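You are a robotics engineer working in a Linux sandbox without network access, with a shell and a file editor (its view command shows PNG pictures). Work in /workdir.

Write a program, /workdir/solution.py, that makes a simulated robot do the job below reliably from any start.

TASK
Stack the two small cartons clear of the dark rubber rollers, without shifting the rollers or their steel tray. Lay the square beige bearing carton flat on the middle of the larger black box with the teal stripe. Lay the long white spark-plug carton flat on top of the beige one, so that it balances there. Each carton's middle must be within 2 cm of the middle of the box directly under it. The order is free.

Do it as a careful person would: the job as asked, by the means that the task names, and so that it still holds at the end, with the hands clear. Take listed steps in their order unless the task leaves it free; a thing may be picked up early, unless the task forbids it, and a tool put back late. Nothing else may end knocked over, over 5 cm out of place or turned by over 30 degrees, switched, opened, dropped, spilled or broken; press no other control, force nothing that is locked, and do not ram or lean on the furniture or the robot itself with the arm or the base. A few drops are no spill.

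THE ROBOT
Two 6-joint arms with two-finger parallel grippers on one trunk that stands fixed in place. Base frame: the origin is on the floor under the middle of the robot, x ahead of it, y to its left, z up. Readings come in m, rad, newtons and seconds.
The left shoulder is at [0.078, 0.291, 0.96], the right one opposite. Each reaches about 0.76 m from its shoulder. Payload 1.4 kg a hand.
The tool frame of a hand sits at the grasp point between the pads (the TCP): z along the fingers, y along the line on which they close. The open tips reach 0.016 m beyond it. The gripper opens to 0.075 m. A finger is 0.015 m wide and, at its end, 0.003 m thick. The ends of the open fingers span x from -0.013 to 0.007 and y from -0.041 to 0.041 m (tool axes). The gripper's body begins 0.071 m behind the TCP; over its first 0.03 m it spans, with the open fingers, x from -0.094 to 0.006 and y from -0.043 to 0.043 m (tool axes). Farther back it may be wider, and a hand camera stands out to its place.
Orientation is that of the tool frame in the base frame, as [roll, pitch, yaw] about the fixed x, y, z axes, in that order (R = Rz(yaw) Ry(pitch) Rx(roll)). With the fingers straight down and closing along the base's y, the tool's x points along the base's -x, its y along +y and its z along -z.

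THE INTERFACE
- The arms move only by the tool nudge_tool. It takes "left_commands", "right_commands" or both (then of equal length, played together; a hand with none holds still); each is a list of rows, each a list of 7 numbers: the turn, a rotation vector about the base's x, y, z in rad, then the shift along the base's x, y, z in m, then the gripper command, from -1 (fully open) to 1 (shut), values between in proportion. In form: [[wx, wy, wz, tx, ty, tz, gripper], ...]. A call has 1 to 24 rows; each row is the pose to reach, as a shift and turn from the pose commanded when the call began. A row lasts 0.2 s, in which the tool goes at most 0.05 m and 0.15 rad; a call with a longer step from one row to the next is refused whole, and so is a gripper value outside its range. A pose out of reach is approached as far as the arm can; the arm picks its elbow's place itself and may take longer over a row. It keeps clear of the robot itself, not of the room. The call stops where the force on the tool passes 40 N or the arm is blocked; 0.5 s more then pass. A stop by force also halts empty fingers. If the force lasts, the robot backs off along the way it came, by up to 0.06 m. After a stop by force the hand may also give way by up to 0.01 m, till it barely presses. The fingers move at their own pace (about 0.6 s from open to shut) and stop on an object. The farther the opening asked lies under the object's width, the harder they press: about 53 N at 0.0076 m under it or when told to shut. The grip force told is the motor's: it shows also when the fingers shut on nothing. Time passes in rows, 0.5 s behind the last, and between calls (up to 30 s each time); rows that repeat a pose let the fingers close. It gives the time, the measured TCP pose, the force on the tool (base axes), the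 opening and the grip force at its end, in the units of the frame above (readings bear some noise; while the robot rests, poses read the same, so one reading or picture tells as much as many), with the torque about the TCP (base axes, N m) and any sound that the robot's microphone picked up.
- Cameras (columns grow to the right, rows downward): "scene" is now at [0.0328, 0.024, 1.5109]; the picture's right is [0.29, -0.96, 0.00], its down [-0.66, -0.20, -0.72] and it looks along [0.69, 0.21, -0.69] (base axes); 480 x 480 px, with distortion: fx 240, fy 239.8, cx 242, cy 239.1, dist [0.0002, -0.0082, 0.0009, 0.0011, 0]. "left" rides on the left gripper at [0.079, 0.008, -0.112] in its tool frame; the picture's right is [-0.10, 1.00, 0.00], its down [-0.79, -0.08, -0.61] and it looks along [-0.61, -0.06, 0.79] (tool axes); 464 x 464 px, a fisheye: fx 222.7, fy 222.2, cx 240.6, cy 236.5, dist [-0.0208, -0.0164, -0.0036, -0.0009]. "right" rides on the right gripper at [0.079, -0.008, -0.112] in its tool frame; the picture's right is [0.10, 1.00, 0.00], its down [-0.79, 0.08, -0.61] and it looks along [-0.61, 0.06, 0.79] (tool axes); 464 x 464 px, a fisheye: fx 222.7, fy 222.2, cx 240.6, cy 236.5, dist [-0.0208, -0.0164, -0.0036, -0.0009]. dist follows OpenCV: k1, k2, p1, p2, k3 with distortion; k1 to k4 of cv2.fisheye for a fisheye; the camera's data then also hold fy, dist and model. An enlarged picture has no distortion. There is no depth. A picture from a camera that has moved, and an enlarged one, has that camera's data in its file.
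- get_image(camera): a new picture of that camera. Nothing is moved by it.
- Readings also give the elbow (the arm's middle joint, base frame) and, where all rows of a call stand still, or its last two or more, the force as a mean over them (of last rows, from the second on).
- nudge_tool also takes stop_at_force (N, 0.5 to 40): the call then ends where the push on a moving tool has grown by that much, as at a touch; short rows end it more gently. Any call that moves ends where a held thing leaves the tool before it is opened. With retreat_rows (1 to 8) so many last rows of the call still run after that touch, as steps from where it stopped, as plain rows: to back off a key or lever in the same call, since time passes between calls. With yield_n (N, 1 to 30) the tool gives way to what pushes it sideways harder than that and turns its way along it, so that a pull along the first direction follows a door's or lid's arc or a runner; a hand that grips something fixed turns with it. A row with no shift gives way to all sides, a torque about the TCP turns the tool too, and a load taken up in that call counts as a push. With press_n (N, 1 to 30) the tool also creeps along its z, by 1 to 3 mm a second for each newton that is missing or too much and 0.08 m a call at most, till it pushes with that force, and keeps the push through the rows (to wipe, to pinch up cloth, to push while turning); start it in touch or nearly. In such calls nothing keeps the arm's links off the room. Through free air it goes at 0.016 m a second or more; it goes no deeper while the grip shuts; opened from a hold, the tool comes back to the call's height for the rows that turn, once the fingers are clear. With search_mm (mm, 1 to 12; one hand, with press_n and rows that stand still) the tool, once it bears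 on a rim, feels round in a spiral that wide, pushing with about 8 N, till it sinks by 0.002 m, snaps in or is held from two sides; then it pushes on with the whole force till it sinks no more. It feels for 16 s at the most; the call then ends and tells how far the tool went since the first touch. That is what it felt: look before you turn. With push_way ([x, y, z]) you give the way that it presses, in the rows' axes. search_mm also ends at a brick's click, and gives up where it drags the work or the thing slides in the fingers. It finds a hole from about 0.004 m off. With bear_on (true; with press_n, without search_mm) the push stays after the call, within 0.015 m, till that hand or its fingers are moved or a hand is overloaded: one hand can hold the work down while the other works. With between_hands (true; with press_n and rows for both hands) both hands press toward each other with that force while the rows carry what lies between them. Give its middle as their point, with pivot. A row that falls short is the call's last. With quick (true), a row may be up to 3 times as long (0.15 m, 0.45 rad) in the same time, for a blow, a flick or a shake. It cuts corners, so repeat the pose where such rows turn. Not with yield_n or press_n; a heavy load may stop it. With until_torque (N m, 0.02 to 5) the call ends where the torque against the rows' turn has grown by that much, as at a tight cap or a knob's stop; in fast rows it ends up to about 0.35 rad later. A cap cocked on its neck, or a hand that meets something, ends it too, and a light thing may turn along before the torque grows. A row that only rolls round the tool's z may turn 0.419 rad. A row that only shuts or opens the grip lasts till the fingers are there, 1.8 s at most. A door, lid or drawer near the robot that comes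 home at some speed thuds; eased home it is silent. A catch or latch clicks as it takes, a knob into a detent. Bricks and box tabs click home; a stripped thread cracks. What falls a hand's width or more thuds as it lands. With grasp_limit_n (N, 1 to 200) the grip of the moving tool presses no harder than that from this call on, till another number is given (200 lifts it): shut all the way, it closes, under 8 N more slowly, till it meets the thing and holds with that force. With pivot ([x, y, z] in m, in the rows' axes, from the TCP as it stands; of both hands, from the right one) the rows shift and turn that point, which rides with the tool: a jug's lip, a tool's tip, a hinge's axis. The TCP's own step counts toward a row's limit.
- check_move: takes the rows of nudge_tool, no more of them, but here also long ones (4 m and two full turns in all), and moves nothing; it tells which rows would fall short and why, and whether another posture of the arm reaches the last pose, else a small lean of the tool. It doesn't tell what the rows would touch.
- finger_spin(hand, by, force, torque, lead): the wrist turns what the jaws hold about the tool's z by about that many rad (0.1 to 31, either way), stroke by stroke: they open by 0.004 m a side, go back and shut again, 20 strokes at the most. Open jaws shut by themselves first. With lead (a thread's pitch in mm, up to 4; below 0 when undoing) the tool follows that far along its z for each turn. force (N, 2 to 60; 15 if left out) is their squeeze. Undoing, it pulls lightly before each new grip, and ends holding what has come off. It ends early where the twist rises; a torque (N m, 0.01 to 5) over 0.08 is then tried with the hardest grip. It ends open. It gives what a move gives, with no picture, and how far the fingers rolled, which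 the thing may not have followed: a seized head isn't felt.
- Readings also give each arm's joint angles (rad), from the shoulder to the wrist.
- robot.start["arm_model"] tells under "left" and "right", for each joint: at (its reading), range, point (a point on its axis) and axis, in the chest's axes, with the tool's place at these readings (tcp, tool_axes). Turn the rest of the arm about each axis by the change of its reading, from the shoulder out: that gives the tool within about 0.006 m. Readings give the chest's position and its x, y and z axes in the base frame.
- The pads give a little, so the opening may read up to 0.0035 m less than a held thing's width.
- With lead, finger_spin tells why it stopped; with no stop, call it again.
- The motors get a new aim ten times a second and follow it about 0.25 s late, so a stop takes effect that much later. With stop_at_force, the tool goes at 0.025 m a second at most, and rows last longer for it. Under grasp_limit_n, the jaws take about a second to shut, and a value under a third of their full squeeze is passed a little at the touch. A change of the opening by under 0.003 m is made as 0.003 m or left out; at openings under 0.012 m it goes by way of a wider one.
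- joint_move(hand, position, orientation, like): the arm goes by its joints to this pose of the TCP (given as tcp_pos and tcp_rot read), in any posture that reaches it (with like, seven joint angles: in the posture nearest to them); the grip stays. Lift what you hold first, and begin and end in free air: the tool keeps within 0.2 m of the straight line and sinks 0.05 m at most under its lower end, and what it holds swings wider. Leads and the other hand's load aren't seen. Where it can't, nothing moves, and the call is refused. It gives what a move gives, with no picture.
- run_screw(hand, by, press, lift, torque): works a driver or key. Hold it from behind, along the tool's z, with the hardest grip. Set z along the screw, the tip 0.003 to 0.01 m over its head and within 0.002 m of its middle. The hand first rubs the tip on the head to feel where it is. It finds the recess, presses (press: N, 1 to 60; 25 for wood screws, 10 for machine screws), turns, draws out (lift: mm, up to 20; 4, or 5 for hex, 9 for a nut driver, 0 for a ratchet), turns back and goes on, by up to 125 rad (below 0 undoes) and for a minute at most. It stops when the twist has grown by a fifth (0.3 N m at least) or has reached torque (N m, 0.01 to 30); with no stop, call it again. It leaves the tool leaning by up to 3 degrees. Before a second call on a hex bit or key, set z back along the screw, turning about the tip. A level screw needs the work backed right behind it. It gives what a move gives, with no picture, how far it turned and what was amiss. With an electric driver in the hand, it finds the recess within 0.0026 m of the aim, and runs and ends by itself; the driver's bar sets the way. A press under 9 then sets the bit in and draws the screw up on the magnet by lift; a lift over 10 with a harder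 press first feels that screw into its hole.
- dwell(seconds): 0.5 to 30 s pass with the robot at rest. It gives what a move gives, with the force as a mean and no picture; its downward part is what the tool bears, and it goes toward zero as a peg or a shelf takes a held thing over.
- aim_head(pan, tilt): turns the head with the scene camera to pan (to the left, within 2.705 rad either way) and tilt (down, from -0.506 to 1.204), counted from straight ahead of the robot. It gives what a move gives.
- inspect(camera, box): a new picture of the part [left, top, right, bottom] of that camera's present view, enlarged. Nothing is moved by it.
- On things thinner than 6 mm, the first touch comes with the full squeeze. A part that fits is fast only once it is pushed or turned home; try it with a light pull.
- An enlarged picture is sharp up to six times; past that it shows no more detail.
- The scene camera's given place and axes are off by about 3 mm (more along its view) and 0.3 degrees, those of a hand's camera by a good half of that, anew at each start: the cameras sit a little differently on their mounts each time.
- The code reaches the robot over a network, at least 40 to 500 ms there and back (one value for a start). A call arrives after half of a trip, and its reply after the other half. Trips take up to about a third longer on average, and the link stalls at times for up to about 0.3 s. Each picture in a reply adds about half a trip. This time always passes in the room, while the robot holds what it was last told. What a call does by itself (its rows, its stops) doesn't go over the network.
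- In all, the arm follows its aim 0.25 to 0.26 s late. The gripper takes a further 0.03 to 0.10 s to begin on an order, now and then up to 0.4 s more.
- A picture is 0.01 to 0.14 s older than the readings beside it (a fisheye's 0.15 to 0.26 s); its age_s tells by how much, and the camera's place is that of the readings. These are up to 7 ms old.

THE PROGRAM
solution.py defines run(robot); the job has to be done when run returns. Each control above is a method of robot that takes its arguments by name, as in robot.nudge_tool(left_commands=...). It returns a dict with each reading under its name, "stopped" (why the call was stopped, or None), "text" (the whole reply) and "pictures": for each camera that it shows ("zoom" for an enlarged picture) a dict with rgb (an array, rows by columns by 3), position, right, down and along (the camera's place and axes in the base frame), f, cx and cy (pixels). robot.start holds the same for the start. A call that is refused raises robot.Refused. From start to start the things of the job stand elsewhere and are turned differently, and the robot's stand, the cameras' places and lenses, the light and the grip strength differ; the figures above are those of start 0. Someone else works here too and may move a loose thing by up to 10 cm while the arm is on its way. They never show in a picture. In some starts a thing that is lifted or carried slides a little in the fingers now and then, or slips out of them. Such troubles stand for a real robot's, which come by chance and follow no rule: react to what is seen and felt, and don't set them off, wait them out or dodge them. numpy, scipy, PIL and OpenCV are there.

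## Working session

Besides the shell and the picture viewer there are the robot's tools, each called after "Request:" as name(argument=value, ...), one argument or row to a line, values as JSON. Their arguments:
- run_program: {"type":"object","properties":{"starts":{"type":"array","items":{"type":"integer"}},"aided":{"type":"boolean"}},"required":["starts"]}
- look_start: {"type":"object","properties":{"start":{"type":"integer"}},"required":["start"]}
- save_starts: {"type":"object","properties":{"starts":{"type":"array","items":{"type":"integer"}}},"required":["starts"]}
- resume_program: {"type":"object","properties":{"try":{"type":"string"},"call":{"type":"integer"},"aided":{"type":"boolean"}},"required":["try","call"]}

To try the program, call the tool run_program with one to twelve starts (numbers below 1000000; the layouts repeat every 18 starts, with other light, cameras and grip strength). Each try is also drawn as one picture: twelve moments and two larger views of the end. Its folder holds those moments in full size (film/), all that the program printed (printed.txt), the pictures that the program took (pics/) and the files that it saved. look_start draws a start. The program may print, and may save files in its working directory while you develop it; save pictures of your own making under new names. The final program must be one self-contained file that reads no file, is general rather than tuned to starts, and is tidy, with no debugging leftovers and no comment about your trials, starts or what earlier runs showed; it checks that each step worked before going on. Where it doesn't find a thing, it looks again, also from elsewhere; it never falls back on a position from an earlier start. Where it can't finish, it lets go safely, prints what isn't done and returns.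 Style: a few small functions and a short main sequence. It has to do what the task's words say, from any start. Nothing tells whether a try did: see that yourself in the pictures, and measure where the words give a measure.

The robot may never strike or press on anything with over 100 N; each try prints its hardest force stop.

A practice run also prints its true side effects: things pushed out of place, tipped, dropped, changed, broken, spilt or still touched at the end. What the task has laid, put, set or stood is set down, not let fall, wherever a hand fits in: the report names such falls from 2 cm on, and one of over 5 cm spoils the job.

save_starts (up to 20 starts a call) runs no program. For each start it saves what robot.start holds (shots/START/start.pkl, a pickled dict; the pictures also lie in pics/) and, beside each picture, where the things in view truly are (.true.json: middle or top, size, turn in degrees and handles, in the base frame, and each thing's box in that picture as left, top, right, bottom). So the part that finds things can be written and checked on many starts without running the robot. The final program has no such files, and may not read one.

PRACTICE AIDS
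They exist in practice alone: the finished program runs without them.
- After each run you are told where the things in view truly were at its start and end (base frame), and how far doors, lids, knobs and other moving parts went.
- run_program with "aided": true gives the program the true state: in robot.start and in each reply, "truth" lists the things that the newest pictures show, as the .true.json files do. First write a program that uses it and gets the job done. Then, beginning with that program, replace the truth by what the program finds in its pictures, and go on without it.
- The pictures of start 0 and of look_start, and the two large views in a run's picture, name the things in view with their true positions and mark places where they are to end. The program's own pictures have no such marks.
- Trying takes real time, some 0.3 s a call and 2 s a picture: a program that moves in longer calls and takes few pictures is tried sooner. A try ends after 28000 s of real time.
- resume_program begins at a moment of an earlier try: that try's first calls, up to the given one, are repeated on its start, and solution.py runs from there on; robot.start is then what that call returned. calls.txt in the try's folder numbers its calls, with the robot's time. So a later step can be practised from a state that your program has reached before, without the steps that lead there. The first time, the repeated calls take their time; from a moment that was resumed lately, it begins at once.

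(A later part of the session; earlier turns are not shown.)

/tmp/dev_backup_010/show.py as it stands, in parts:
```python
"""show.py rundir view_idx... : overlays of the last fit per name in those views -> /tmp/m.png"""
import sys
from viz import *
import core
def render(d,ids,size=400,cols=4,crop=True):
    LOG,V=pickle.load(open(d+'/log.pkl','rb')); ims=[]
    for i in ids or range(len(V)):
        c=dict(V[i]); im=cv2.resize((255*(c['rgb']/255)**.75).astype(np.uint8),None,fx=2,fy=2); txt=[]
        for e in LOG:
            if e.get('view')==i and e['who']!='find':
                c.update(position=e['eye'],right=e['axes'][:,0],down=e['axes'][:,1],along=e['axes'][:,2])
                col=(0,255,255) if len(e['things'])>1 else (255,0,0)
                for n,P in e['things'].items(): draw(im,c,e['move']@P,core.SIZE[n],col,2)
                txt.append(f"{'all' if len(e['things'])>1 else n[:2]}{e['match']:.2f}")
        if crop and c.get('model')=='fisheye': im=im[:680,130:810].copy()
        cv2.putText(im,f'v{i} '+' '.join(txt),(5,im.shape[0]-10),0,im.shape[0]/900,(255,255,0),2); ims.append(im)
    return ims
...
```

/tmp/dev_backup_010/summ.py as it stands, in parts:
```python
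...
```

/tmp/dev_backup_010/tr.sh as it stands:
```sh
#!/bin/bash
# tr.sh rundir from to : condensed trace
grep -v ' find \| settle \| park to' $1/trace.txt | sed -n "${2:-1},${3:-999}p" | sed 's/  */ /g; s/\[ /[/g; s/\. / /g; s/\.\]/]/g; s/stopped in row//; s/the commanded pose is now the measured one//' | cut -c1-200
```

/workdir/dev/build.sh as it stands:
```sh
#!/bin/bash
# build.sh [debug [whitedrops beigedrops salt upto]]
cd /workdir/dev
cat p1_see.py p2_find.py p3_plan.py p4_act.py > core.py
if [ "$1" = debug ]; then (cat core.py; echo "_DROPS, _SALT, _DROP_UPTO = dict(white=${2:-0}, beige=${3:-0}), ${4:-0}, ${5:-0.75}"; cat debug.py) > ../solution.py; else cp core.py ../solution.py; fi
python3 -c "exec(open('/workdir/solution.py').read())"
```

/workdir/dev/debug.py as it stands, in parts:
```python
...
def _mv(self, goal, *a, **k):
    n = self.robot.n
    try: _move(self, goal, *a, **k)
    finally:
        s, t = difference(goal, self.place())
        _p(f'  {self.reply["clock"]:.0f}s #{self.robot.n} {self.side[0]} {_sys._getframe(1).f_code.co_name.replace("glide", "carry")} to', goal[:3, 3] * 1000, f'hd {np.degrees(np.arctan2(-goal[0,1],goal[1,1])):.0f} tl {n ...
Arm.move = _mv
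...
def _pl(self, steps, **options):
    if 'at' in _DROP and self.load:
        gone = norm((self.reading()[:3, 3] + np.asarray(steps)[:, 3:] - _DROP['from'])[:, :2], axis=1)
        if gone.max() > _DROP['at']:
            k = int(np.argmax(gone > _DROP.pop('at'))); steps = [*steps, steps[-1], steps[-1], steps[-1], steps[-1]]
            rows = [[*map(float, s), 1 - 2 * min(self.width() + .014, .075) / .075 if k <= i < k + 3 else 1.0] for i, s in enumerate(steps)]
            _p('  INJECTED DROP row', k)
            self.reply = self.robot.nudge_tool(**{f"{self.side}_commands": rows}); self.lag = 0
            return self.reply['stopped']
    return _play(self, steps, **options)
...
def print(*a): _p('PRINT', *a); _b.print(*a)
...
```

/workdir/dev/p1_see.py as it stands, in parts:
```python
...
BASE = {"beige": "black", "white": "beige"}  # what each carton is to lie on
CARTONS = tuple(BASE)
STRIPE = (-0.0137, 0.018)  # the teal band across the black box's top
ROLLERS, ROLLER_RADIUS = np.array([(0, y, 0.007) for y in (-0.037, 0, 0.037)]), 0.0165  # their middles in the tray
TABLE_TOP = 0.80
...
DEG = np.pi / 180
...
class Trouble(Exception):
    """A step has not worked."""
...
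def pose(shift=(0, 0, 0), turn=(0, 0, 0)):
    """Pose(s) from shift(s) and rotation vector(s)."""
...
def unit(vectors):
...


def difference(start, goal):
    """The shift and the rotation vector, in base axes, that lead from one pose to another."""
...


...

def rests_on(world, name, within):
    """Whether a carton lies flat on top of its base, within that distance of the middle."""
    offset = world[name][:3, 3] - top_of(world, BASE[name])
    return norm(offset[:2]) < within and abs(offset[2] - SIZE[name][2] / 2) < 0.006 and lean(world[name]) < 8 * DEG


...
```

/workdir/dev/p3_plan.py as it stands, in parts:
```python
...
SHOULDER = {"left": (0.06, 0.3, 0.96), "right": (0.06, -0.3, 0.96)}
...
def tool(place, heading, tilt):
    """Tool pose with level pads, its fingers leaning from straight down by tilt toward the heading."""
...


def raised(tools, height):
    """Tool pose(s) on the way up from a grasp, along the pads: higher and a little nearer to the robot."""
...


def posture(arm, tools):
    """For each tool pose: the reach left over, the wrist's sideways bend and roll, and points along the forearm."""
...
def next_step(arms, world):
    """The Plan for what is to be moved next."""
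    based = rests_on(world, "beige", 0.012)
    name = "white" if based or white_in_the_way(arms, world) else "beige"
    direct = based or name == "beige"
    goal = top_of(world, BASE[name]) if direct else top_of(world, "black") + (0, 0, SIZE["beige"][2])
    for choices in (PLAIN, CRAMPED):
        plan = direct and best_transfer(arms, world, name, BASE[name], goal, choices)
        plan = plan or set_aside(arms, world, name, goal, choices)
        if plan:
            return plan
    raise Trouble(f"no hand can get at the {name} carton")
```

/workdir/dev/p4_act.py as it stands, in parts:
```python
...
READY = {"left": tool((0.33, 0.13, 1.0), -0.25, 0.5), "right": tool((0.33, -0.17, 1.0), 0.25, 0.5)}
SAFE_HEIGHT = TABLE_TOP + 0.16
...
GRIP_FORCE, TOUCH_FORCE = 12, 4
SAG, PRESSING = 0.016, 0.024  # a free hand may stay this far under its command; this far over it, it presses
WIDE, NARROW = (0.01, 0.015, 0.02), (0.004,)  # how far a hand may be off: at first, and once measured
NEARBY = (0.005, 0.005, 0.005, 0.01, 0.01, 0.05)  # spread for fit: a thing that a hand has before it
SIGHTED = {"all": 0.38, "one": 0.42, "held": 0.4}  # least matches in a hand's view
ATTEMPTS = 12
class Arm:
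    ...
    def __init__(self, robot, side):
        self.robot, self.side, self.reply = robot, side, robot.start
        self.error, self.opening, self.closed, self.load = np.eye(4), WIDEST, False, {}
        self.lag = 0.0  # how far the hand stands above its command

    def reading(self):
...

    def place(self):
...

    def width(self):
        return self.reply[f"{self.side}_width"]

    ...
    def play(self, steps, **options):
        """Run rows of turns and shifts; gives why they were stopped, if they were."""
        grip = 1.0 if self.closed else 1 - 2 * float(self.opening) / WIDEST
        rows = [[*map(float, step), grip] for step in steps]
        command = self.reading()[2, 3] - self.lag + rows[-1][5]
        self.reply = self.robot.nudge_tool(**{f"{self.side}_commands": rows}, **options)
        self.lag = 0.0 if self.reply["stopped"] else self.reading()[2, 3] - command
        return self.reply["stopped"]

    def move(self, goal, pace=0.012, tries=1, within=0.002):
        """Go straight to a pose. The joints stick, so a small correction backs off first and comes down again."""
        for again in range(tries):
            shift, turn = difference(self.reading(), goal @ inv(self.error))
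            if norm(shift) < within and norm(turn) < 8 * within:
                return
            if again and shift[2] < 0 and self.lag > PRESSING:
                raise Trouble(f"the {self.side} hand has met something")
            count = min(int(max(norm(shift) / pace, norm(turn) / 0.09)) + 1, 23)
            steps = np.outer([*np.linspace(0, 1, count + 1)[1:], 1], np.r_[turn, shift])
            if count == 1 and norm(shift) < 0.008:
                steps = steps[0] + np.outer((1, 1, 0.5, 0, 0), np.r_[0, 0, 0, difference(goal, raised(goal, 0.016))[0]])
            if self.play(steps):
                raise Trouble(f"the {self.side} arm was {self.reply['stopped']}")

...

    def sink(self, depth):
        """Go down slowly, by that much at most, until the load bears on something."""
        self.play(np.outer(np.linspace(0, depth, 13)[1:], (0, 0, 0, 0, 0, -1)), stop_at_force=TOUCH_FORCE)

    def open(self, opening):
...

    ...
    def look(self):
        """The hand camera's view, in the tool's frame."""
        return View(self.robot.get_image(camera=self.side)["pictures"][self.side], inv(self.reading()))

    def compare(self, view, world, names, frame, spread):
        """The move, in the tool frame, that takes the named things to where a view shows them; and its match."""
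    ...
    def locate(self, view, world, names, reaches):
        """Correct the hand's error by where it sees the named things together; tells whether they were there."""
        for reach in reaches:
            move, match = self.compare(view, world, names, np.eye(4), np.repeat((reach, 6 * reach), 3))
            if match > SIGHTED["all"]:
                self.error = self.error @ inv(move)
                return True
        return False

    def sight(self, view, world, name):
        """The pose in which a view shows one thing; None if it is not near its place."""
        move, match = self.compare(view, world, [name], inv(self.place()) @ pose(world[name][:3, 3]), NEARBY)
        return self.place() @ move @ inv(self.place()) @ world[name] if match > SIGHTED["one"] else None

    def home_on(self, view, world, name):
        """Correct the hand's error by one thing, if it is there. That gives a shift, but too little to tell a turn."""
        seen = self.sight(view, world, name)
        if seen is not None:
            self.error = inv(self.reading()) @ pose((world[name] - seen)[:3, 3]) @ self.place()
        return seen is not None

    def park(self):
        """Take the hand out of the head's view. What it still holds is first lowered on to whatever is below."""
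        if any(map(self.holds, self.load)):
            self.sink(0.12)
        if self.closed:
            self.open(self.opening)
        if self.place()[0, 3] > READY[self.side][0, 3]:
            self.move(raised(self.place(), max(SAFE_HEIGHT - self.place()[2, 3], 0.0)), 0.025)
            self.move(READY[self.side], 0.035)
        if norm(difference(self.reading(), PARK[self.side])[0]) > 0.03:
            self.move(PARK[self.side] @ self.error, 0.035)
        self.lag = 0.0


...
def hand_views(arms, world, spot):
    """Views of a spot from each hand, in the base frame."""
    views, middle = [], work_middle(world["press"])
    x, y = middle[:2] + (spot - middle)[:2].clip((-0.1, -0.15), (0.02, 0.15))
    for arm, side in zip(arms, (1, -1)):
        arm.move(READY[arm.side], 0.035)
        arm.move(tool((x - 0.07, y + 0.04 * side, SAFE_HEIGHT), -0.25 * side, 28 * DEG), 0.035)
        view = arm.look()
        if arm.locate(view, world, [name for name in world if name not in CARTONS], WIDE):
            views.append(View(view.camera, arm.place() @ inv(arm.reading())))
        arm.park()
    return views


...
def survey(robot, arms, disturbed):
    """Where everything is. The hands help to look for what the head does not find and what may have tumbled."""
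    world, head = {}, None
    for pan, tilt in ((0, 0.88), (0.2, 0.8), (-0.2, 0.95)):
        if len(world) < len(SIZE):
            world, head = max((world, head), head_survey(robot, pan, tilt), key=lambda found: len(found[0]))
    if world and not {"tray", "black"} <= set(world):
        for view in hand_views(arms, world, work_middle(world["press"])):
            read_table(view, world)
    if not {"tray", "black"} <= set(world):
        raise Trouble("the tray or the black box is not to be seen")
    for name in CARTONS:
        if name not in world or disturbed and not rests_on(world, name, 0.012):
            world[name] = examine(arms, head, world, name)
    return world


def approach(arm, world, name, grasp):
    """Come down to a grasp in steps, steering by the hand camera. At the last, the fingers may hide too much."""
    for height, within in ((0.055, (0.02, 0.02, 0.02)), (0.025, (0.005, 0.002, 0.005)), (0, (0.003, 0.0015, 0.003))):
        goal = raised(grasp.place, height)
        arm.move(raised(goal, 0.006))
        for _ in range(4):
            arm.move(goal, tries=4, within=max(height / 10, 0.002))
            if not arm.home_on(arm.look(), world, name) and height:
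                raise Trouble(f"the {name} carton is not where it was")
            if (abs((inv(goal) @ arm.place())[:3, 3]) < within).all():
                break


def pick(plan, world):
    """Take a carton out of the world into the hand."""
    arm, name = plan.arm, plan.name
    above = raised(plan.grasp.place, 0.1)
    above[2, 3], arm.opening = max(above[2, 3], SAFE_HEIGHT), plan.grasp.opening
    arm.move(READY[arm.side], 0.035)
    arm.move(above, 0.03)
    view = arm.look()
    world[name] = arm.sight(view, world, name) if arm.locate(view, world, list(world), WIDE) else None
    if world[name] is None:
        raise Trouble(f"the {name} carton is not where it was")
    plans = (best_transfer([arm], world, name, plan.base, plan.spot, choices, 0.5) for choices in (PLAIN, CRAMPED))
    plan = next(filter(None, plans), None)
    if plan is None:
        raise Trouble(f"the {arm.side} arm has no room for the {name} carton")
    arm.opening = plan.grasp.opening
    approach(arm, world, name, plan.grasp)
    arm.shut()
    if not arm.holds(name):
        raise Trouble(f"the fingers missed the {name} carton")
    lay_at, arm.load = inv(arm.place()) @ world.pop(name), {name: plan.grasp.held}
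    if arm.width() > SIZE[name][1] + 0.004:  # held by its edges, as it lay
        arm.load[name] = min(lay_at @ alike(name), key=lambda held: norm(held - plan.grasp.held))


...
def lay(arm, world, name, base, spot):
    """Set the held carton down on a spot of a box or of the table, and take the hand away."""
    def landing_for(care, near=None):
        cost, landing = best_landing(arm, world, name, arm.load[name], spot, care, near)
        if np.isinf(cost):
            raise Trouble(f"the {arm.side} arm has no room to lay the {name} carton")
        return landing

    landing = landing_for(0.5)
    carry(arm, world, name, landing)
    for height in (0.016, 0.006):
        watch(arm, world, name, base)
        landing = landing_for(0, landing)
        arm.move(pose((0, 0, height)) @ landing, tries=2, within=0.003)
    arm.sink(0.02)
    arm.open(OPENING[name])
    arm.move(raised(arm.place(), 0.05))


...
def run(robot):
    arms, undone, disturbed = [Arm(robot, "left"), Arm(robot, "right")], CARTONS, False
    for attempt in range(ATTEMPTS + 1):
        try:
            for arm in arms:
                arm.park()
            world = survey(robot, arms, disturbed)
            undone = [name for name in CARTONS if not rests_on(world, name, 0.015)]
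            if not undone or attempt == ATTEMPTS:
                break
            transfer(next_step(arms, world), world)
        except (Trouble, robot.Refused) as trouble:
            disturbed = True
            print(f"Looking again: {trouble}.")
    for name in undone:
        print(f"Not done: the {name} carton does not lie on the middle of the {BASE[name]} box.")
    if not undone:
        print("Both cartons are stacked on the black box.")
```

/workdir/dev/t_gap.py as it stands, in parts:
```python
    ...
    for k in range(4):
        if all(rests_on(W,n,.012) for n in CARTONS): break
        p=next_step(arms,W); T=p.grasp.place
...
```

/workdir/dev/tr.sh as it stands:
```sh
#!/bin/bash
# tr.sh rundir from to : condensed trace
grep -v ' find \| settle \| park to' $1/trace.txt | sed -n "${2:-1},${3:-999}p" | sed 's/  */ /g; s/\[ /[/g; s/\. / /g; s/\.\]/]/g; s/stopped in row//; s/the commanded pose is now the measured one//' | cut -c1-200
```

```bash
cd /workdir/dev; python3 - <<'E'
s=open('p4_act.py').read()
def rep(a,b):
    global s
    assert s.count(a)==1,a
    s=s.replace(a,b)
rep('''SAG, PRESSING = 0.016, 0.024  # a free hand may stay this far under its command; this far over it, it presses
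WIDE, NARROW = (0.01, 0.015, 0.02), (0.004,)  # how far a hand may be off: at first, and once measured
NEARBY = (0.005, 0.005, 0.005, 0.01, 0.01, 0.05)  # spread for fit: a thing that a hand has before it
''','''SAG, PRESSING = 0.02, 0.024  # a free hand may stay this far under its command; this far over it, it presses
BRISK = 0.03  # the pace in free air, for each row
WIDE, NARROW = (0.01, 0.015, 0.02), (0.004,)  # how far a hand may be off: at first, and once measured
''')
rep('''        self.lag = 0.0  # how far the hand stands above its command
''','''        self.command = self.reading()[2, 3]  # the height that the hand has been told
''')
rep('''    def width(self):''','''    def lag(self):
        return self.reading()[2, 3] - self.command

    def width(self):''')
rep('''        command = self.reading()[2, 3] - self.lag + rows[-1][5]
''','')
rep('''        self.lag = 0.0 if self.reply["stopped"] else self.reading()[2, 3] - command
''','''        self.command = self.reading()[2, 3] if self.reply["stopped"] else self.command + rows[-1][5]
''')
a=s.index('    def move(self'); b=s.index('    def sink(self')
s=s[:a]+'''    def move(self, goal, pace=0.012):
        """Go straight to a pose, starting and stopping gently."""
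        shift, turn = difference(self.reading(), goal @ inv(self.error))
        count = min(int(max(norm(shift) / pace, norm(turn) / 0.09)) + 1, 23)
        shares = np.sin(np.linspace(0, np.pi / 2, count + 1)[1:]) ** 2
        if self.play(np.outer([*shares, 1], np.r_[turn, shift])):
            raise Trouble(f"the {self.side} arm was {self.reply['stopped']}")

    def reach_out(self, goal):
        """Bring the parked hand to a pose over the table, or short of it: a nearly straight arm would swing."""
        short = max(0.035 - posture(self, goal[None])[0][0], 0)
        self.move(READY[self.side], BRISK)
        self.move(pose(short * unit((SHOULDER[self.side] - goal[:3, 3]) * (1, 1, 0))) @ goal, BRISK)

    def glide(self, goal):
        """Go to a pose or somewhat over it, however the joints sag."""
        self.move(pose((0, 0, self.lag() + SAG)) @ goal)

    def descend(self, goal):
        """Come down to a pose by ever shorter steps, as the joints stick and slip."""
        for _ in range(10):
            offset = (self.place() - goal)[:3, 3]
            if offset[2] < 0.002 and abs(offset @ goal[:3, 1]) < 0.002:
                return
            if self.lag() > PRESSING:
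                raise Trouble(f"the {self.side} hand has met something")
            self.move(raised(goal, max(offset[2] / 2 - 0.004, 0)))

'''+s[b:]
rep('''        """The hand camera's view, in the tool's frame."""
''','''        """The hand camera's view, in the tool's frame, once the arm has come to rest."""
        for _ in range(5):
            before = self.reading()
            self.play(np.zeros((1, 6)))
            if norm((self.reading() - before)[:3, 3]) < 0.0006:
                break
''')
rep('''np.repeat((reach, 6 * reach), 3))''','''reach * np.array([1, 1, 1, 6, 6, 6]))''')
rep('''    def sight(self, view, world, name):
        """The pose in which a view shows one thing; None if it is not near its place."""
        move, match = self.compare(view, world, [name], inv(self.place()) @ pose(world[name][:3, 3]), NEARBY)
''','''    def sight(self, view, world, name, reach):
        """The pose in which a view shows one thing; None if it is not near its place."""
        frame = inv(self.place()) @ pose(world[name][:3, 3])
        move, match = self.compare(view, world, [name], frame, reach * np.array([1, 1, 1, 2, 2, 10]))
''')
rep("seen = self.sight(view, world, name)","seen = self.sight(view, world, name, 0.003)")
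rep("arm.sight(view, world, name) if","arm.sight(view, world, name, 0.005) if")
rep('''0.0)), 0.025)
            self.move(READY[self.side], 0.035)''','''0.0)), 0.02)
            self.move(READY[self.side], BRISK)''')
rep('''@ self.error, 0.035)
        self.lag = 0.0
''','''@ self.error, BRISK)
        self.command = self.reading()[2, 3]
''')
rep('''        arm.move(READY[arm.side], 0.035)
        arm.move(tool((x - 0.07, y + 0.04 * side, SAFE_HEIGHT), -0.25 * side, 28 * DEG), 0.035)
''','''        arm.reach_out(tool((x - 0.07, y + 0.04 * side, SAFE_HEIGHT), -0.25 * side, 28 * DEG))
''')
rep('''    arm.move(READY[arm.side], 0.035)
    arm.move(above, 0.03)
''','''    arm.reach_out(above)
''')
a=s.index('def approach('); b=s.index('def pick(')
s=s[:a]+'''def approach(arm, world, name, grasp):
    """Come down to a grasp, steering by the hand camera until the fingers stand just over the carton."""
    for height in (0.055, 0.025, 0.025, 0.025):
        arm.descend(raised(grasp.place, height))
        if not arm.home_on(arm.look(), world, name):
            raise Trouble(f"the {name} carton is not where it was")
        if (abs((inv(raised(grasp.place, 0.025)) @ arm.place())[:3, 3]) < (0.007, 0.002, 0.007)).all():
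            break
    arm.descend(grasp.place)


'''+s[b:]
rep('''    for height in (0.016, 0.006):''','''    for height in (0.016, 0.005):''')
rep("arm.move(pose((0, 0, height)) @ landing, tries=2, within=0.003)","arm.descend(pose((0, 0, height)) @ landing)")
rep("rests_on(world, name, 0.012)","rests_on(world, name)")
rep("rests_on(world, name, 0.015)","rests_on(world, name)")
open('p4_act.py','w').write(s)

s=open('p3_plan.py').read()
rep('rests_on(world, "beige", 0.012)','rests_on(world, "beige")')
open('p3_plan.py','w').write(s)
s=open('p1_see.py').read()
rep('''def rests_on(world, name, within):
    """Whether a carton lies flat on top of its base, within that distance of the middle."""''','''def rests_on(world, name):
    """Whether a carton lies flat on top of its base, near enough to the middle."""''')
rep("< within and","< OFF_MIDDLE and")
rep('''CARTONS = tuple(BASE)
''','''CARTONS = tuple(BASE)
OFF_MIDDLE = 0.015  # the 2 cm that are allowed, less what the pictures may be out
''')
open('p1_see.py','w').write(s)

s=open('debug.py').read()
rep('''{_sys._getframe(1).f_code.co_name.replace("glide", "carry")} to''','''{_sys._getframe(2 if _sys._getframe(1).f_code.co_name in ("glide", "descend", "reach_out") else 1).f_code.co_name} to''')
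rep("self.lag*1000","self.lag()*1000")
rep("; self.lag = 0","; self.command = self.reading()[2, 3]")
open('debug.py','w').write(s)
E
sed -i 's/rests_on(W,n,.012)/rests_on(W,n)/' t_plan.py t_gap.py; ./build.sh debug 0 0
```

```text
(no output)
```

Request:
run_program(
  starts=[9,15,600006,3003,8,16],
  aided=true,
)

```text
start 9: the program ran to its end; ended at 147 s after 114 calls; force stops 0; side effects: none; picture: runs/014_start9/film.png
truly, at the start (base frame, m): bearing box middle [0.643, -0.072, 0.842], turned 0.0 degrees; brake shoe box middle [0.636, 0.122, 0.82], turned -171.0 degrees; spark plug box middle [0.537, -0.09, 0.85], turned 0.0 degrees; blast air valve middle [0.338, 0.38, 0.935], turned to -0.0 degrees (shut 0.0, open 90.0); handlebar grip middle [0.57, -0.127, 0.819], turned 0.0 degrees; handlebar grip middle [0.57, -0.09, 0.819], turned 0.0 degrees; steel parts tray middle [0.57, -0.09, 0.812], turned 0.0 degrees; handlebar grip middle [0.57, -0.053, 0.819], turned 0.0 degrees; filter press door middle [0.724, 0.037, 0.934], turned to 0.0 degrees (shut 0.0, open 110.0)
truly, at the end (base frame, m): bearing box middle [0.636, 0.12, 0.85], turned 41.0 degrees; brake shoe box middle [0.636, 0.122, 0.82], turned -171.0 degrees; spark plug box middle [0.634, 0.122, 0.874], turned -8.0 degrees; handlebar grip middle [0.57, -0.127, 0.819], turned 0.0 degrees
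truly, parts that move: blast air valve turns from 0 (shut) to 90 (open) degrees: -0 at the start, -0 to -0 on the way, -0 at the end; filter press door turns from 0 (shut) to 110 (open) degrees: 0 at the start, 0 to 0 on the way, 0 at the end; filter press key slides from 0 (shut) to 4 (open) mm: -0 at the start, -0 to -0 on the way, -0 at the end; filter press ram slides from 0 (shut) to 155 (open) mm: 0 at the start, 0 to 0 on the way, 0 at the end; waste oil bucket handle turns from 93 (shut) to -93 (open) degrees: 93 at the start, 93 to 93 on the way, 93 at the end
Both cartons are stacked on the black box.

start 15: the program ran to its end; ended at 131 s after 103 calls; force stops 0; side effects: none; picture: runs/014_start15/film.png
truly, at the start (base frame, m): bearing box middle [0.643, -0.072, 0.842], turned 0.0 degrees; brake shoe box middle [0.557, 0.135, 0.82], turned 51.0 degrees; spark plug box middle [0.537, -0.09, 0.85], turned 0.0 degrees; blast air valve middle [0.338, 0.38, 0.935], turned to -0.0 degrees (shut 0.0, open 90.0); handlebar grip middle [0.57, -0.127, 0.819], turned 0.0 degrees; handlebar grip middle [0.57, -0.09, 0.819], turned 0.0 degrees; handlebar grip middle [0.57, -0.053, 0.819], turned 0.0 degrees; steel parts tray middle [0.57, -0.09, 0.812], turned 0.0 degrees; filter press door middle [0.724, 0.037, 0.934], turned to 0.0 degrees (shut 0.0, open 110.0)
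truly, at the end (base frame, m): bearing box middle [0.556, 0.135, 0.85], turned 41.0 degrees; brake shoe box middle [0.557, 0.135, 0.82], turned 51.0 degrees; spark plug box middle [0.546, 0.13, 0.874], turned 40.0 degrees; blast air valve middle [0.338, 0.38, 0.935], turned to -0.0 degrees (shut 0.0, open 90.0); handlebar grip middle [0.57, -0.127, 0.819], turned 0.0 degrees
truly, parts that move: blast air valve turns from 0 (shut) to 90 (open) degrees: -0 at the start, -0 to -0 on the way, -0 at the end; filter press door turns from 0 (shut) to 110 (open) degrees: 0 at the start, 0 to 0 on the way, 0 at the end; filter press key slides from 0 (shut) to 4 (open) mm: -0 at the start, -0 to -0 on the way, -0 at the end; filter press ram slides from 0 (shut) to 155 (open) mm: 0 at the start, 0 to 0 on the way, 0 at the end; waste oil bucket handle turns from 93 (shut) to -93 (open) degrees: 93 at the start, 93 to 93 on the way, 93 at the end
Both cartons are stacked on the black box.

start 600006: the program ran to its end; ended at 149 s after 104 calls; force stops 0; side effects: none; picture: runs/014_start600006/film.png
truly, at the start (base frame, m): bearing box middle [0.643, 0.028, 0.842], turned 0.0 degrees; brake shoe box middle [0.557, 0.194, 0.82], turned -2.0 degrees; spark plug box middle [0.537, 0.01, 0.85], turned 0.0 degrees; blast air valve middle [0.338, 0.48, 0.935], turned to -0.0 degrees (shut 0.0, open 90.0); handlebar grip middle [0.57, 0.047, 0.819], turned 0.0 degrees; handlebar grip middle [0.57, -0.027, 0.819], turned 0.0 degrees; handlebar grip middle [0.57, 0.01, 0.819], turned 0.0 degrees; steel parts tray middle [0.57, 0.01, 0.812], turned 0.0 degrees; filter press door middle [0.724, 0.137, 0.934], turned to 0.0 degrees (shut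 0.0, open 110.0); filter press key middle [0.726, 0.14, 1.13], slid to -0.0 (shut 0.0, open 0.004)
truly, at the end (base frame, m): bearing box middle [0.56, 0.196, 0.85], turned -9.0 degrees; brake shoe box middle [0.557, 0.194, 0.82], turned -2.0 degrees; spark plug box middle [0.552, 0.197, 0.874], turned -11.0 degrees; blast air valve middle [0.338, 0.48, 0.935], turned to -0.0 degrees (shut 0.0, open 90.0)
truly, parts that move: blast air valve turns from 0 (shut) to 90 (open) degrees: -0 at the start, -0 to -0 on the way, -0 at the end; filter press door turns from 0 (shut) to 110 (open) degrees: 0 at the start, 0 to 0 on the way, 0 at the end; filter press key slides from 0 (shut) to 4 (open) mm: -0 at the start, -0 to -0 on the way, -0 at the end; filter press ram slides from 0 (shut) to 155 (open) mm: 0 at the start, 0 to 0 on the way, 0 at the end; waste oil bucket handle turns from 93 (shut) to -93 (open) degrees: 93 at the start, 93 to 93 on the way, 93 at the end
Both cartons are stacked on the black box.

start 3003: the program ran to its end; ended at 171 s after 106 calls; force stops 0; side effects: none; picture: runs/014_start3003/film.png
truly, at the start (base frame, m): bearing box middle [0.643, -0.072, 0.842], turned 0.0 degrees; brake shoe box middle [0.557, 0.135, 0.82], turned 51.0 degrees; spark plug box middle [0.537, -0.09, 0.85], turned 0.0 degrees; handlebar grip middle [0.57, -0.127, 0.819], turned 0.0 degrees; handlebar grip middle [0.57, -0.09, 0.819], turned 0.0 degrees; handlebar grip middle [0.57, -0.053, 0.819], turned 0.0 degrees; steel parts tray middle [0.57, -0.09, 0.812], turned 0.0 degrees; blast air valve middle [0.338, 0.38, 0.935], turned to -0.0 degrees (shut 0.0, open 90.0); filter press door middle [0.724, 0.037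, 0.934], turned to 0.0 degrees (shut 0.0, open 110.0)
truly, at the end (base frame, m): bearing box middle [0.554, 0.135, 0.85], turned 41.0 degrees; brake shoe box middle [0.557, 0.135, 0.82], turned 51.0 degrees; spark plug box middle [0.552, 0.134, 0.874], turned 40.0 degrees; blast air valve middle [0.338, 0.38, 0.935], turned to -0.0 degrees (shut 0.0, open 90.0); handlebar grip middle [0.57, -0.127, 0.819], turned 0.0 degrees
truly, parts that move: blast air valve turns from 0 (shut) to 90 (open) degrees: -0 at the start, -0 to -0 on the way, -0 at the end; filter press door turns from 0 (shut) to 110 (open) degrees: 0 at the start, 0 to 0 on the way, 0 at the end; filter press key slides from 0 (shut) to 4 (open) mm: -0 at the start, -0 to -0 on the way, -0 at the end; filter press ram slides from 0 (shut) to 155 (open) mm: 0 at the start, 0 to 0 on the way, 0 at the end; waste oil bucket handle turns from 93 (shut) to -93 (open) degrees: 93 at the start, 93 to 93 on the way, 93 at the end
Both cartons are stacked on the black box.

start 8: the program ran to its end; ended at 132 s after 110 calls; force stops 0; side effects: none; picture: runs/014_start8/film.png
truly, at the start (base frame, m): bearing box middle [0.643, -0.022, 0.842], turned 0.0 degrees; brake shoe box middle [0.528, 0.124, 0.82], turned -15.0 degrees; spark plug box middle [0.537, -0.04, 0.85], turned 0.0 degrees; blast air valve middle [0.338, 0.43, 0.935], turned to -0.0 degrees (shut 0.0, open 90.0); handlebar grip middle [0.57, -0.077, 0.819], turned 0.0 degrees; handlebar grip middle [0.57, -0.04, 0.819], turned 0.0 degrees; steel parts tray middle [0.57, -0.04, 0.812], turned 0.0 degrees; handlebar grip middle [0.57, -0.003, 0.819], turned 0.0 degrees; filter press door middle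 [0.724, 0.087, 0.934], turned to 0.0 degrees (shut 0.0, open 110.0)
truly, at the end (base frame, m): bearing box middle [0.526, 0.128, 0.85], turned -20.0 degrees; brake shoe box middle [0.528, 0.124, 0.82], turned -15.0 degrees; spark plug box middle [0.526, 0.128, 0.874], turned -20.0 degrees
truly, parts that move: blast air valve turns from 0 (shut) to 90 (open) degrees: -0 at the start, -0 to -0 on the way, -0 at the end; filter press door turns from 0 (shut) to 110 (open) degrees: 0 at the start, 0 to 0 on the way, 0 at the end; filter press key slides from 0 (shut) to 4 (open) mm: -0 at the start, -0 to -0 on the way, -0 at the end; filter press ram slides from 0 (shut) to 155 (open) mm: 0 at the start, 0 to 0 on the way, 0 at the end; waste oil bucket handle turns from 93 (shut) to -93 (open) degrees: 93 at the start, 93 to 93 on the way, 93 at the end
Both cartons are stacked on the black box.

start 16: the program ran to its end; ended at 181 s after 138 calls; force stops 0; side effects: none; picture: runs/014_start16/film.png
truly, at the start (base frame, m): bearing box middle [0.693, -0.072, 0.842], turned 0.0 degrees; brake shoe box middle [0.624, 0.137, 0.82], turned -56.0 degrees; spark plug box middle [0.587, -0.09, 0.85], turned 0.0 degrees; blast air valve middle [0.388, 0.38, 0.935], turned to -0.0 degrees (shut 0.0, open 90.0); handlebar grip middle [0.62, -0.127, 0.819], turned 0.0 degrees; handlebar grip middle [0.62, -0.09, 0.819], turned 0.0 degrees; steel parts tray middle [0.62, -0.09, 0.812], turned 0.0 degrees; handlebar grip middle [0.62, -0.053, 0.819], turned 0.0 degrees
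truly, at the end (base frame, m): bearing box middle [0.621, 0.138, 0.85], turned 20.0 degrees; brake shoe box middle [0.624, 0.137, 0.82], turned -56.0 degrees; spark plug box middle [0.62, 0.136, 0.874], turned 41.0 degrees; blast air valve middle [0.388, 0.38, 0.935], turned to -0.0 degrees (shut 0.0, open 90.0)
truly, parts that move: blast air valve turns from 0 (shut) to 90 (open) degrees: -0 at the start, -0 to -0 on the way, -0 at the end; filter press door turns from 0 (shut) to 110 (open) degrees: 0 at the start, 0 to 0 on the way, 0 at the end; filter press key slides from 0 (shut) to 4 (open) mm: -0 at the start, -0 to -0 on the way, -0 at the end; filter press ram slides from 0 (shut) to 155 (open) mm: 0 at the start, 0 to 0 on the way, 0 at the end; waste oil bucket handle turns from 93 (shut) to -93 (open) degrees: 93 at the start, 93 to 93 on the way, 93 at the end
Both cartons are stacked on the black box.
```

```bash
cd /workdir/dev; python3 summ.py 014; ./tr.sh ../runs/014_start15 | awk '/STEP.*white/{on=1} on' ; ./tr.sh ../runs/014_start600006 | tail -24
```

```text
start15 r:be>bl r:wh>be | moved {} | slips 0
start16 r:wh>ta r:be>bl r:wh>be | moved {'handl7': 5} | slips 0
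start3003 r:be>bl r:wh>be | moved {} | slips 0
start600006 l:be>bl l:wh>be | moved {} | slips 0
start8 l:be>bl l:wh>be | moved {} | slips 0
start9 r:be>bl l:wh>be | moved {} | slips 0
STEP ('right', 'white', array([552.5, 134 , 860 ])) beige cost 0.3 open 56 rel [180 0 0] left err [0 0 0] [0 0 0] right err [15.8 -12 7.2] [2.1 4.2 -0.9]
 76s #56 r pick to [330 -170 1000] hd 14 tl 29 x1 off [-4.7 -4.1 -3.6] 1.5 lag -4 w 56.9 F [-1.9 -2.1 -1.7]
 78s #57 r pick to [493.1 -78.9 961.8] hd -1 tl 49 x1 off [1.3 -1.5 4.8] 0.7 lag 1 w 56.9 F [-3 -3.3 -1.8]
 truth beari [556 135 850] 41/0 brake [557 135 820] 51/0 spark [537 -90 850] 0/0
 v13 locate all 0.56 d [9.8 -5 -2.3] [-1.5 1.8 2.1]
 v13 sight white 0.78 d [-0.8 -0.1 0.4] [0.8 -0.2 -0.2]
 81s #60 r approach to [500.2 -82.4 940.8] hd -1 tl 46 x1 off [2.9 5.2 6.3] 1.4 lag 7 w 56.9 F [-0.8 0.6 1.1]
 82s #61 r approach to [504.6 -83.5 928.5] hd -1 tl 46 x1 off [-1.7 -0.1 -1.6] 0.4 lag 6 w 56.9 F [-0.3 0.6 2.1]
 83s #62 r approach to [508.1 -84.4 918.4] hd -1 tl 46 x1 off [1.1 0 -0.1] 0.3 lag 6 w 56.9 F [-1.5 -0.4 1.3]
 truth beari [556 135 850] 41/0 brake [557 135 820] 51/0 spark [537 -90 850] 0/0
 v14 sight white 0.72 d [0.4 -1.3 -1.2] [0.3 -0.3 0.5]
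 86s #65 r approach to [514.6 -86.1 899.6] hd -1 tl 46 x1 off [0.3 -0.3 -0.2] 0.3 lag 5 w 56.9 F [0.1 -0.2 1.5]
 87s #66 r approach to [518.1 -87.1 889.7] hd -1 tl 46 x1 off [-1 0.5 -1 ] 0.3 lag 4 w 56.9 F [-1.3 0.2 1.2]
 truth beari [556 135 850] 41/0 brake [557 135 820] 51/0 spark [537 -90 850] 0/0
 v15 sight white 0.60 d [1.7 0 -1.5] [0.3 -0.3 0.7]
 89s #69 r approach to [524.1 -88.6 872.6] hd -1 tl 46 x1 off [-1.4 -0.4 -1.2] 0.3 lag 3 w 56.9 F [-2 0.1 1 ]
 90s #70 r approach to [527.3 -89.5 863.2] hd -1 tl 46 x1 off [1.3 -0 2.3] 0.5 lag 5 w 56.9 F [-0.9 0.6 1.5]
 91s #71 r approach to [527.4 -89.5 863 ] hd -1 tl 46 x1 off [0 -0.4 -2 ] 0.2 lag 3 w 56.9 F [-2.5 -0.2 0.8]
 shut 0.0273 13.4
 96s #73 r carry to [519.7 -87 904 ] hd -1 tl 46 x1 off [-2.7 -4.4 -17.5] 2.3 lag -15 w 27.3 F [1.8 0.4 -2.3]
 truth beari [556 135 850] 41/0 brake [557 135 820] 51/0 spark [527 -96 876] -2/6
 v16 check_hold white 0.61 d [3.6 -1.1 -0 ] [-0.2 1.6 -0.7]
 v16 locate all 0.50 d [-1.5 2.3 -3.3] [-0 -0 -0.6]
 100s #76 r carry to [523.9 -44.6 891.4] hd 7 tl 46 x1 off [-0.2 -1.5 10.6] 1.3 lag -4 w 27.3 F [-4 -2.2 -1.5]
 truth beari [556 135 850] 41/0 brake [557 135 820] 51/0 spark [533 -47 894] 7/3
 v17 check_hold white 0.65 d [2.2 0.8 -2.5] [-0.4 3.2 -0.1]
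 v17 locate all 0.48 d [-0.2 1 2 ] [-0.3 -0.4 0.3]
 103s #79 r carry to [530 -1.8 901.9] hd 15 tl 46 x1 off [1.6 -0 2.8] 0.6 lag -1 w 27.3 F [-4.8 -3.1 -1.2]
 truth beari [556 135 850] 41/0 brake [557 135 820] 51/0 spark [542 -2 894] 15/2
 v18 check_hold white 0.64 d [-0.9 0 -0.6] [0.6 0.5 0.4]
 v18 locate all 0.46 d [-1.7 -0.3 -0.1] [-0.4 0.1 -0.4]
 106s #82 r carry to [534.6 41 909.6] hd 24 tl 47 x1 off [0.2 0.3 0.8] 0.3 lag -0 w 27.3 F [-3.7 -3.8 -1.3]
 107s #83 r carry to [529.6 39.3 925.5] hd 24 tl 47 x1 off [-1.9 -0.2 -18.2] 1.8 lag -18 w 27.3 F [0.8 -0.5 -3.3]
 truth beari [556 135 850] 41/0 brake [557 135 820] 51/0 spark [538 40 896] 24/2
 v19 check_hold white 0.61 d [-0.4 0.2 0.2] [-0.4 0.1 -0.1]
 v19 locate all 0.48 d [-3.2 2.7 -2.2] [1.2 -1.4 -0.8]
 110s #86 r carry to [534.7 81.4 912.2] hd 32 tl 47 x1 off [1.6 -0.5 15.5] 1.5 lag -3 w 27.3 F [-4.3 -5.4 -1.7]
 truth beari [556 135 850] 41/0 brake [557 135 820] 51/0 spark [545 84 920] 31/3
 v20 check_hold white 0.74 d [1.6 0.4 -0.8] [0 1.1 -0 ]
 v20 locate all 0.53 d [-1.9 0.4 1.2] [0.4 -0 -0.3]
 114s #89 r carry to [540.2 123.7 932.6] hd 40 tl 48 x1 off [2.7 -0.2 1.3] 0.8 lag -2 w 27.3 F [-6.6 -6.1 -1.9]
 truth beari [556 135 850] 41/0 brake [557 135 820] 51/0 spark [551 129 925] 40/3
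 v21 check_hold white 0.67 d [-1.6 0.7 1.5] [-0.2 -2.5 0.7]
 v21 locate all 0.51 d [-2.1 0.1 1.2] [0.3 -0.2 -0.3]
 v21 sight beige 0.68 d [-1.1 -0.1 0.9] [-0.3 0.1 2 ]
 117s #92 r lay to [542 123.9 913 ] hd 40 tl 52 x1 off [-3.5 -0.5 -23.5] 3.5 lag -25 w 27.3 F [6.5 5.6 -1.6]
 truth beari [556 135 850] 41/0 brake [557 135 820] 51/0 spark [547 130 881] 40/3
 v22 check_hold white 0.66 d [-1.2 -0.9 5.6] [0.3 -6.6 -0.8]
 v22 locate all 0.45 d [-1.9 -0.6 -0.7] [0 -0.1 -0.1]
 v22 sight beige 0.56 d [-0.8 0.3 0.2] [-0.3 -0.1 2 ]
 STOPPED  3 (right hand): the force on the tool changed by as much as was asked; the commanded pose now lies on the row's line, as far along as the tool got
 sink [-1 -1.2 -2 ] F [6.9 7 -2.3] [-1.6 -2.4 -1.9]
 123s #97 r lay to [524.2 110.3 935.4] hd 40 tl 48 x1 off [2.8 2.6 -7.6] 0.1 lag -8 w 56.6 F [3.7 3.9 -0.7]
 truth beari [556 135 850] 41/0 brake [557 135 820] 51/0 spark [546 130 874] 40/0
 stack True beige 0.45 white 0.59 loose 0.66
WORLD black [554.6 134.6 820 ] tray [568.9 -91.2 812.5] white [543.8 129.9 874 ] [40 0 0] beige [552.5 134.2 850 ] [39 0 0]
PRINT Both cartons are stacked on the black box.
 122s #84 l carry to [522.9 153 931.4] hd -8 tl 33 x1 off [3.1 -3 3.1] 0.3 lag -11 w 27.3 F [4.8 -2.5 -0.2]
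 truth beari [560 196 850] -9/0 brake [557 194 820] -2/0 spark [539 144 925] -8/1
 v20 check_hold white 0.66 d [-0.1 0.1 -0.4] [-0.1 0 -0.1]
 v20 locate all 0.50 d [0.2 3 1.7] [-0.5 0.2 0.2]
 126s #87 l carry to [528.2 200.2 941 ] hd -10 tl 33 x1 off [-1.3 -0.2 2.7] 0.4 lag -8 w 27.3 F [5.2 -1.3 -0.7]
 truth beari [560 196 850] -9/0 brake [557 194 820] -2/0 spark [542 195 933] -9/1
 v21 check_hold white 0.59 d [0.1 -0 -0.2] [-0.2 0.5 0 ]
 v21 locate all 0.54 d [-0 1.8 -0.3] [-0.1 0.5 0.3]
 v21 sight beige 0.59 d [-0.4 -0.2 -0.8] [-0 -0.1 -0.8]
 130s #90 l lay to [534.1 200.5 923.3] hd -12 tl 51 x1 off [-1.4 0.1 -2.1] 0.5 lag -10 w 27.3 F [0 -0.6 -1.4]
 131s #91 l lay to [538 199.5 911.8] hd -12 tl 51 x1 off [1.4 -0.4 12.8] 1.8 lag 3 w 27.3 F [-0.4 -0.2 2 ]
 132s #92 l lay to [537.4 199.7 913.5] hd -12 tl 51 x1 off [-0.2 0.2 -1.1] 0.2 lag 2 w 27.3 F [-1.6 -0.6 0.1]
 truth beari [560 196 850] -9/0 brake [557 194 820] -2/0 spark [553 196 906] -12/19
 v22 check_hold white 0.47 d [-1.6 -0.4 3.3] [-0.1 -4.4 -0.4]
 v22 locate all 0.53 d [0.9 1 2.8] [0 0 -0.1]
 v22 sight beige 0.57 d [0 0.1 -0.3] [-0.1 -0 -0.5]
 136s #95 l lay to [539.6 199.7 901.9] hd -12 tl 47 x1 off [-4.1 0.2 -3.3] 0.7 lag -2 w 27.3 F [-4.3 0.3 -1.1]
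 STOPPED  5 (left hand): the force on the tool changed by as much as was asked; the commanded pose now lies on the row's line, as far along as the tool got
 sink [-1.5 0.1 -6.8] F [-4.3 0.3 -1.1] [0.8 0 -0.3]
 141s #98 l lay to [517.1 204.2 942.1] hd -12 tl 46 x1 off [-0.2 -0.3 -7.5] 0.4 lag -8 w 56.2 F [-0.6 -0.3 -2.8]
 truth beari [560 196 850] -9/0 brake [557 194 820] -2/0 spark [552 197 874] -11/0
 stack True beige 0.44 white 0.67 loose 0.71
WORLD black [545.6 194.7 820 ] tray [556.9 11.4 812.5] white [541.1 197.4 874 ] [-10 0 0] beige [547 196.9 850 ] [81 0 0]
PRINT Both cartons are stacked on the black box.
```

```bash
cd /workdir/dev; ./tr.sh ../runs/014_start600006 | awk '/STEP.*white/{on=1} on' | grep 'check_hold\|truth\|shut' | cut -c1-120; cat t_slide.py | head -30; python3 - <<'E'
import pickle
LOG,V=pickle.load(open('/workdir/runs/014_start600006/log.pkl','rb'))
for e in LOG:
    if e['kind']=='call' and e['name']=='get_image' and e['n']>85: print([t for t in e['reply']['truth'] if t['name'].startswith('spark')]); break
E
rm -f /tmp/m.png; python3 show.py ../runs/014_start600006 16 17 18 19 20 21 22
```

```text
 truth beari [560 196 850] -9/0 brake [557 194 820] -2/0 spark [537 10 850] 0/0
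 truth beari [560 196 850] -9/0 brake [557 194 820] -2/0 spark [537 10 850] 0/0
 truth beari [560 196 850] -9/0 brake [557 194 820] -2/0 spark [537 10 850] 0/0
 truth beari [560 196 850] -9/0 brake [557 194 820] -2/0 spark [537 10 850] 0/0
 shut 0.0273 14.3
 truth beari [560 196 850] -9/0 brake [557 194 820] -2/0 spark [528 14 875] 0/2
 v17 check_hold white 0.57 d [-0.2 -1.3 -1.8] [1 4.2 0.4]
 truth beari [560 196 850] -9/0 brake [557 194 820] -2/0 spark [533 49 886] -3/1
 v18 check_hold white 0.63 d [-0.2 1.2 -9 ] [-0.2 13.7 1.4]
 truth beari [560 196 850] -9/0 brake [557 194 820] -2/0 spark [532 105 916] -5/1
 v19 check_hold white 0.64 d [-0 -0.6 0.6] [0.2 -0.2 0.1]
 truth beari [560 196 850] -9/0 brake [557 194 820] -2/0 spark [539 144 925] -8/1
 v20 check_hold white 0.66 d [-0.1 0.1 -0.4] [-0.1 0 -0.1]
 truth beari [560 196 850] -9/0 brake [557 194 820] -2/0 spark [542 195 933] -9/1
 v21 check_hold white 0.59 d [0.1 -0 -0.2] [-0.2 0.5 0 ]
 truth beari [560 196 850] -9/0 brake [557 194 820] -2/0 spark [553 196 906] -12/19
 v22 check_hold white 0.47 d [-1.6 -0.4 3.3] [-0.1 -4.4 -0.4]
 truth beari [560 196 850] -9/0 brake [557 194 820] -2/0 spark [552 197 874] -11/0
import pickle,glob,numpy as np
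from scipy.spatial.transform import Rotation as R
np.set_printoptions(precision=1,suppress=True,linewidth=200)
import sys
for d in sorted(sum([glob.glob(f'/workdir/runs/{p}_*') for p in sys.argv[1:]],[])):
    LOG,V=pickle.load(open(d+'/log.pkl','rb')); last=None; held=None; out=[]; prev=None
    for e in LOG:
        if e['kind']!='call': continue
        r=e['reply']
        if 'clock' in r: last=r
        if 'grasp_limit_n' in e['args']:
            side=[k for k in e['args'] if 'commands' in k][0].split('_')[0]; held='beari' if r[side+'_width']>.045 else 'spark'; prev=None; out.append([held,0])
        elif e['name']=='nudge_tool' and held and list(e['args'].values())[0][0][6]<.9: held=None
        elif e['name']=='get_image' and held and r.get('truth'):
            t=[t for t in r['truth'] if t['name'][:5]==held]
            if t:
                rel=R.from_euler('xyz',last[side+'_tcp_rot']).inv().apply(np.array(t[0]['centre'])-last[side+'_tcp_pos'])*1000
                if prev is not None: out[-1][1]=max(out[-1][1],round(float(np.linalg.norm(rel-prev)),1))
                prev=rel
    print(d.split('/')[-1],out)
[{'name': 'spark plug box', 'centre': [0.539, 0.144, 0.925], 'size': [0.085, 0.028, 0.028], 'yaw': -8.0, 'tilt': 1, 'foot_top_z': [0.911, 0.94]}]
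```

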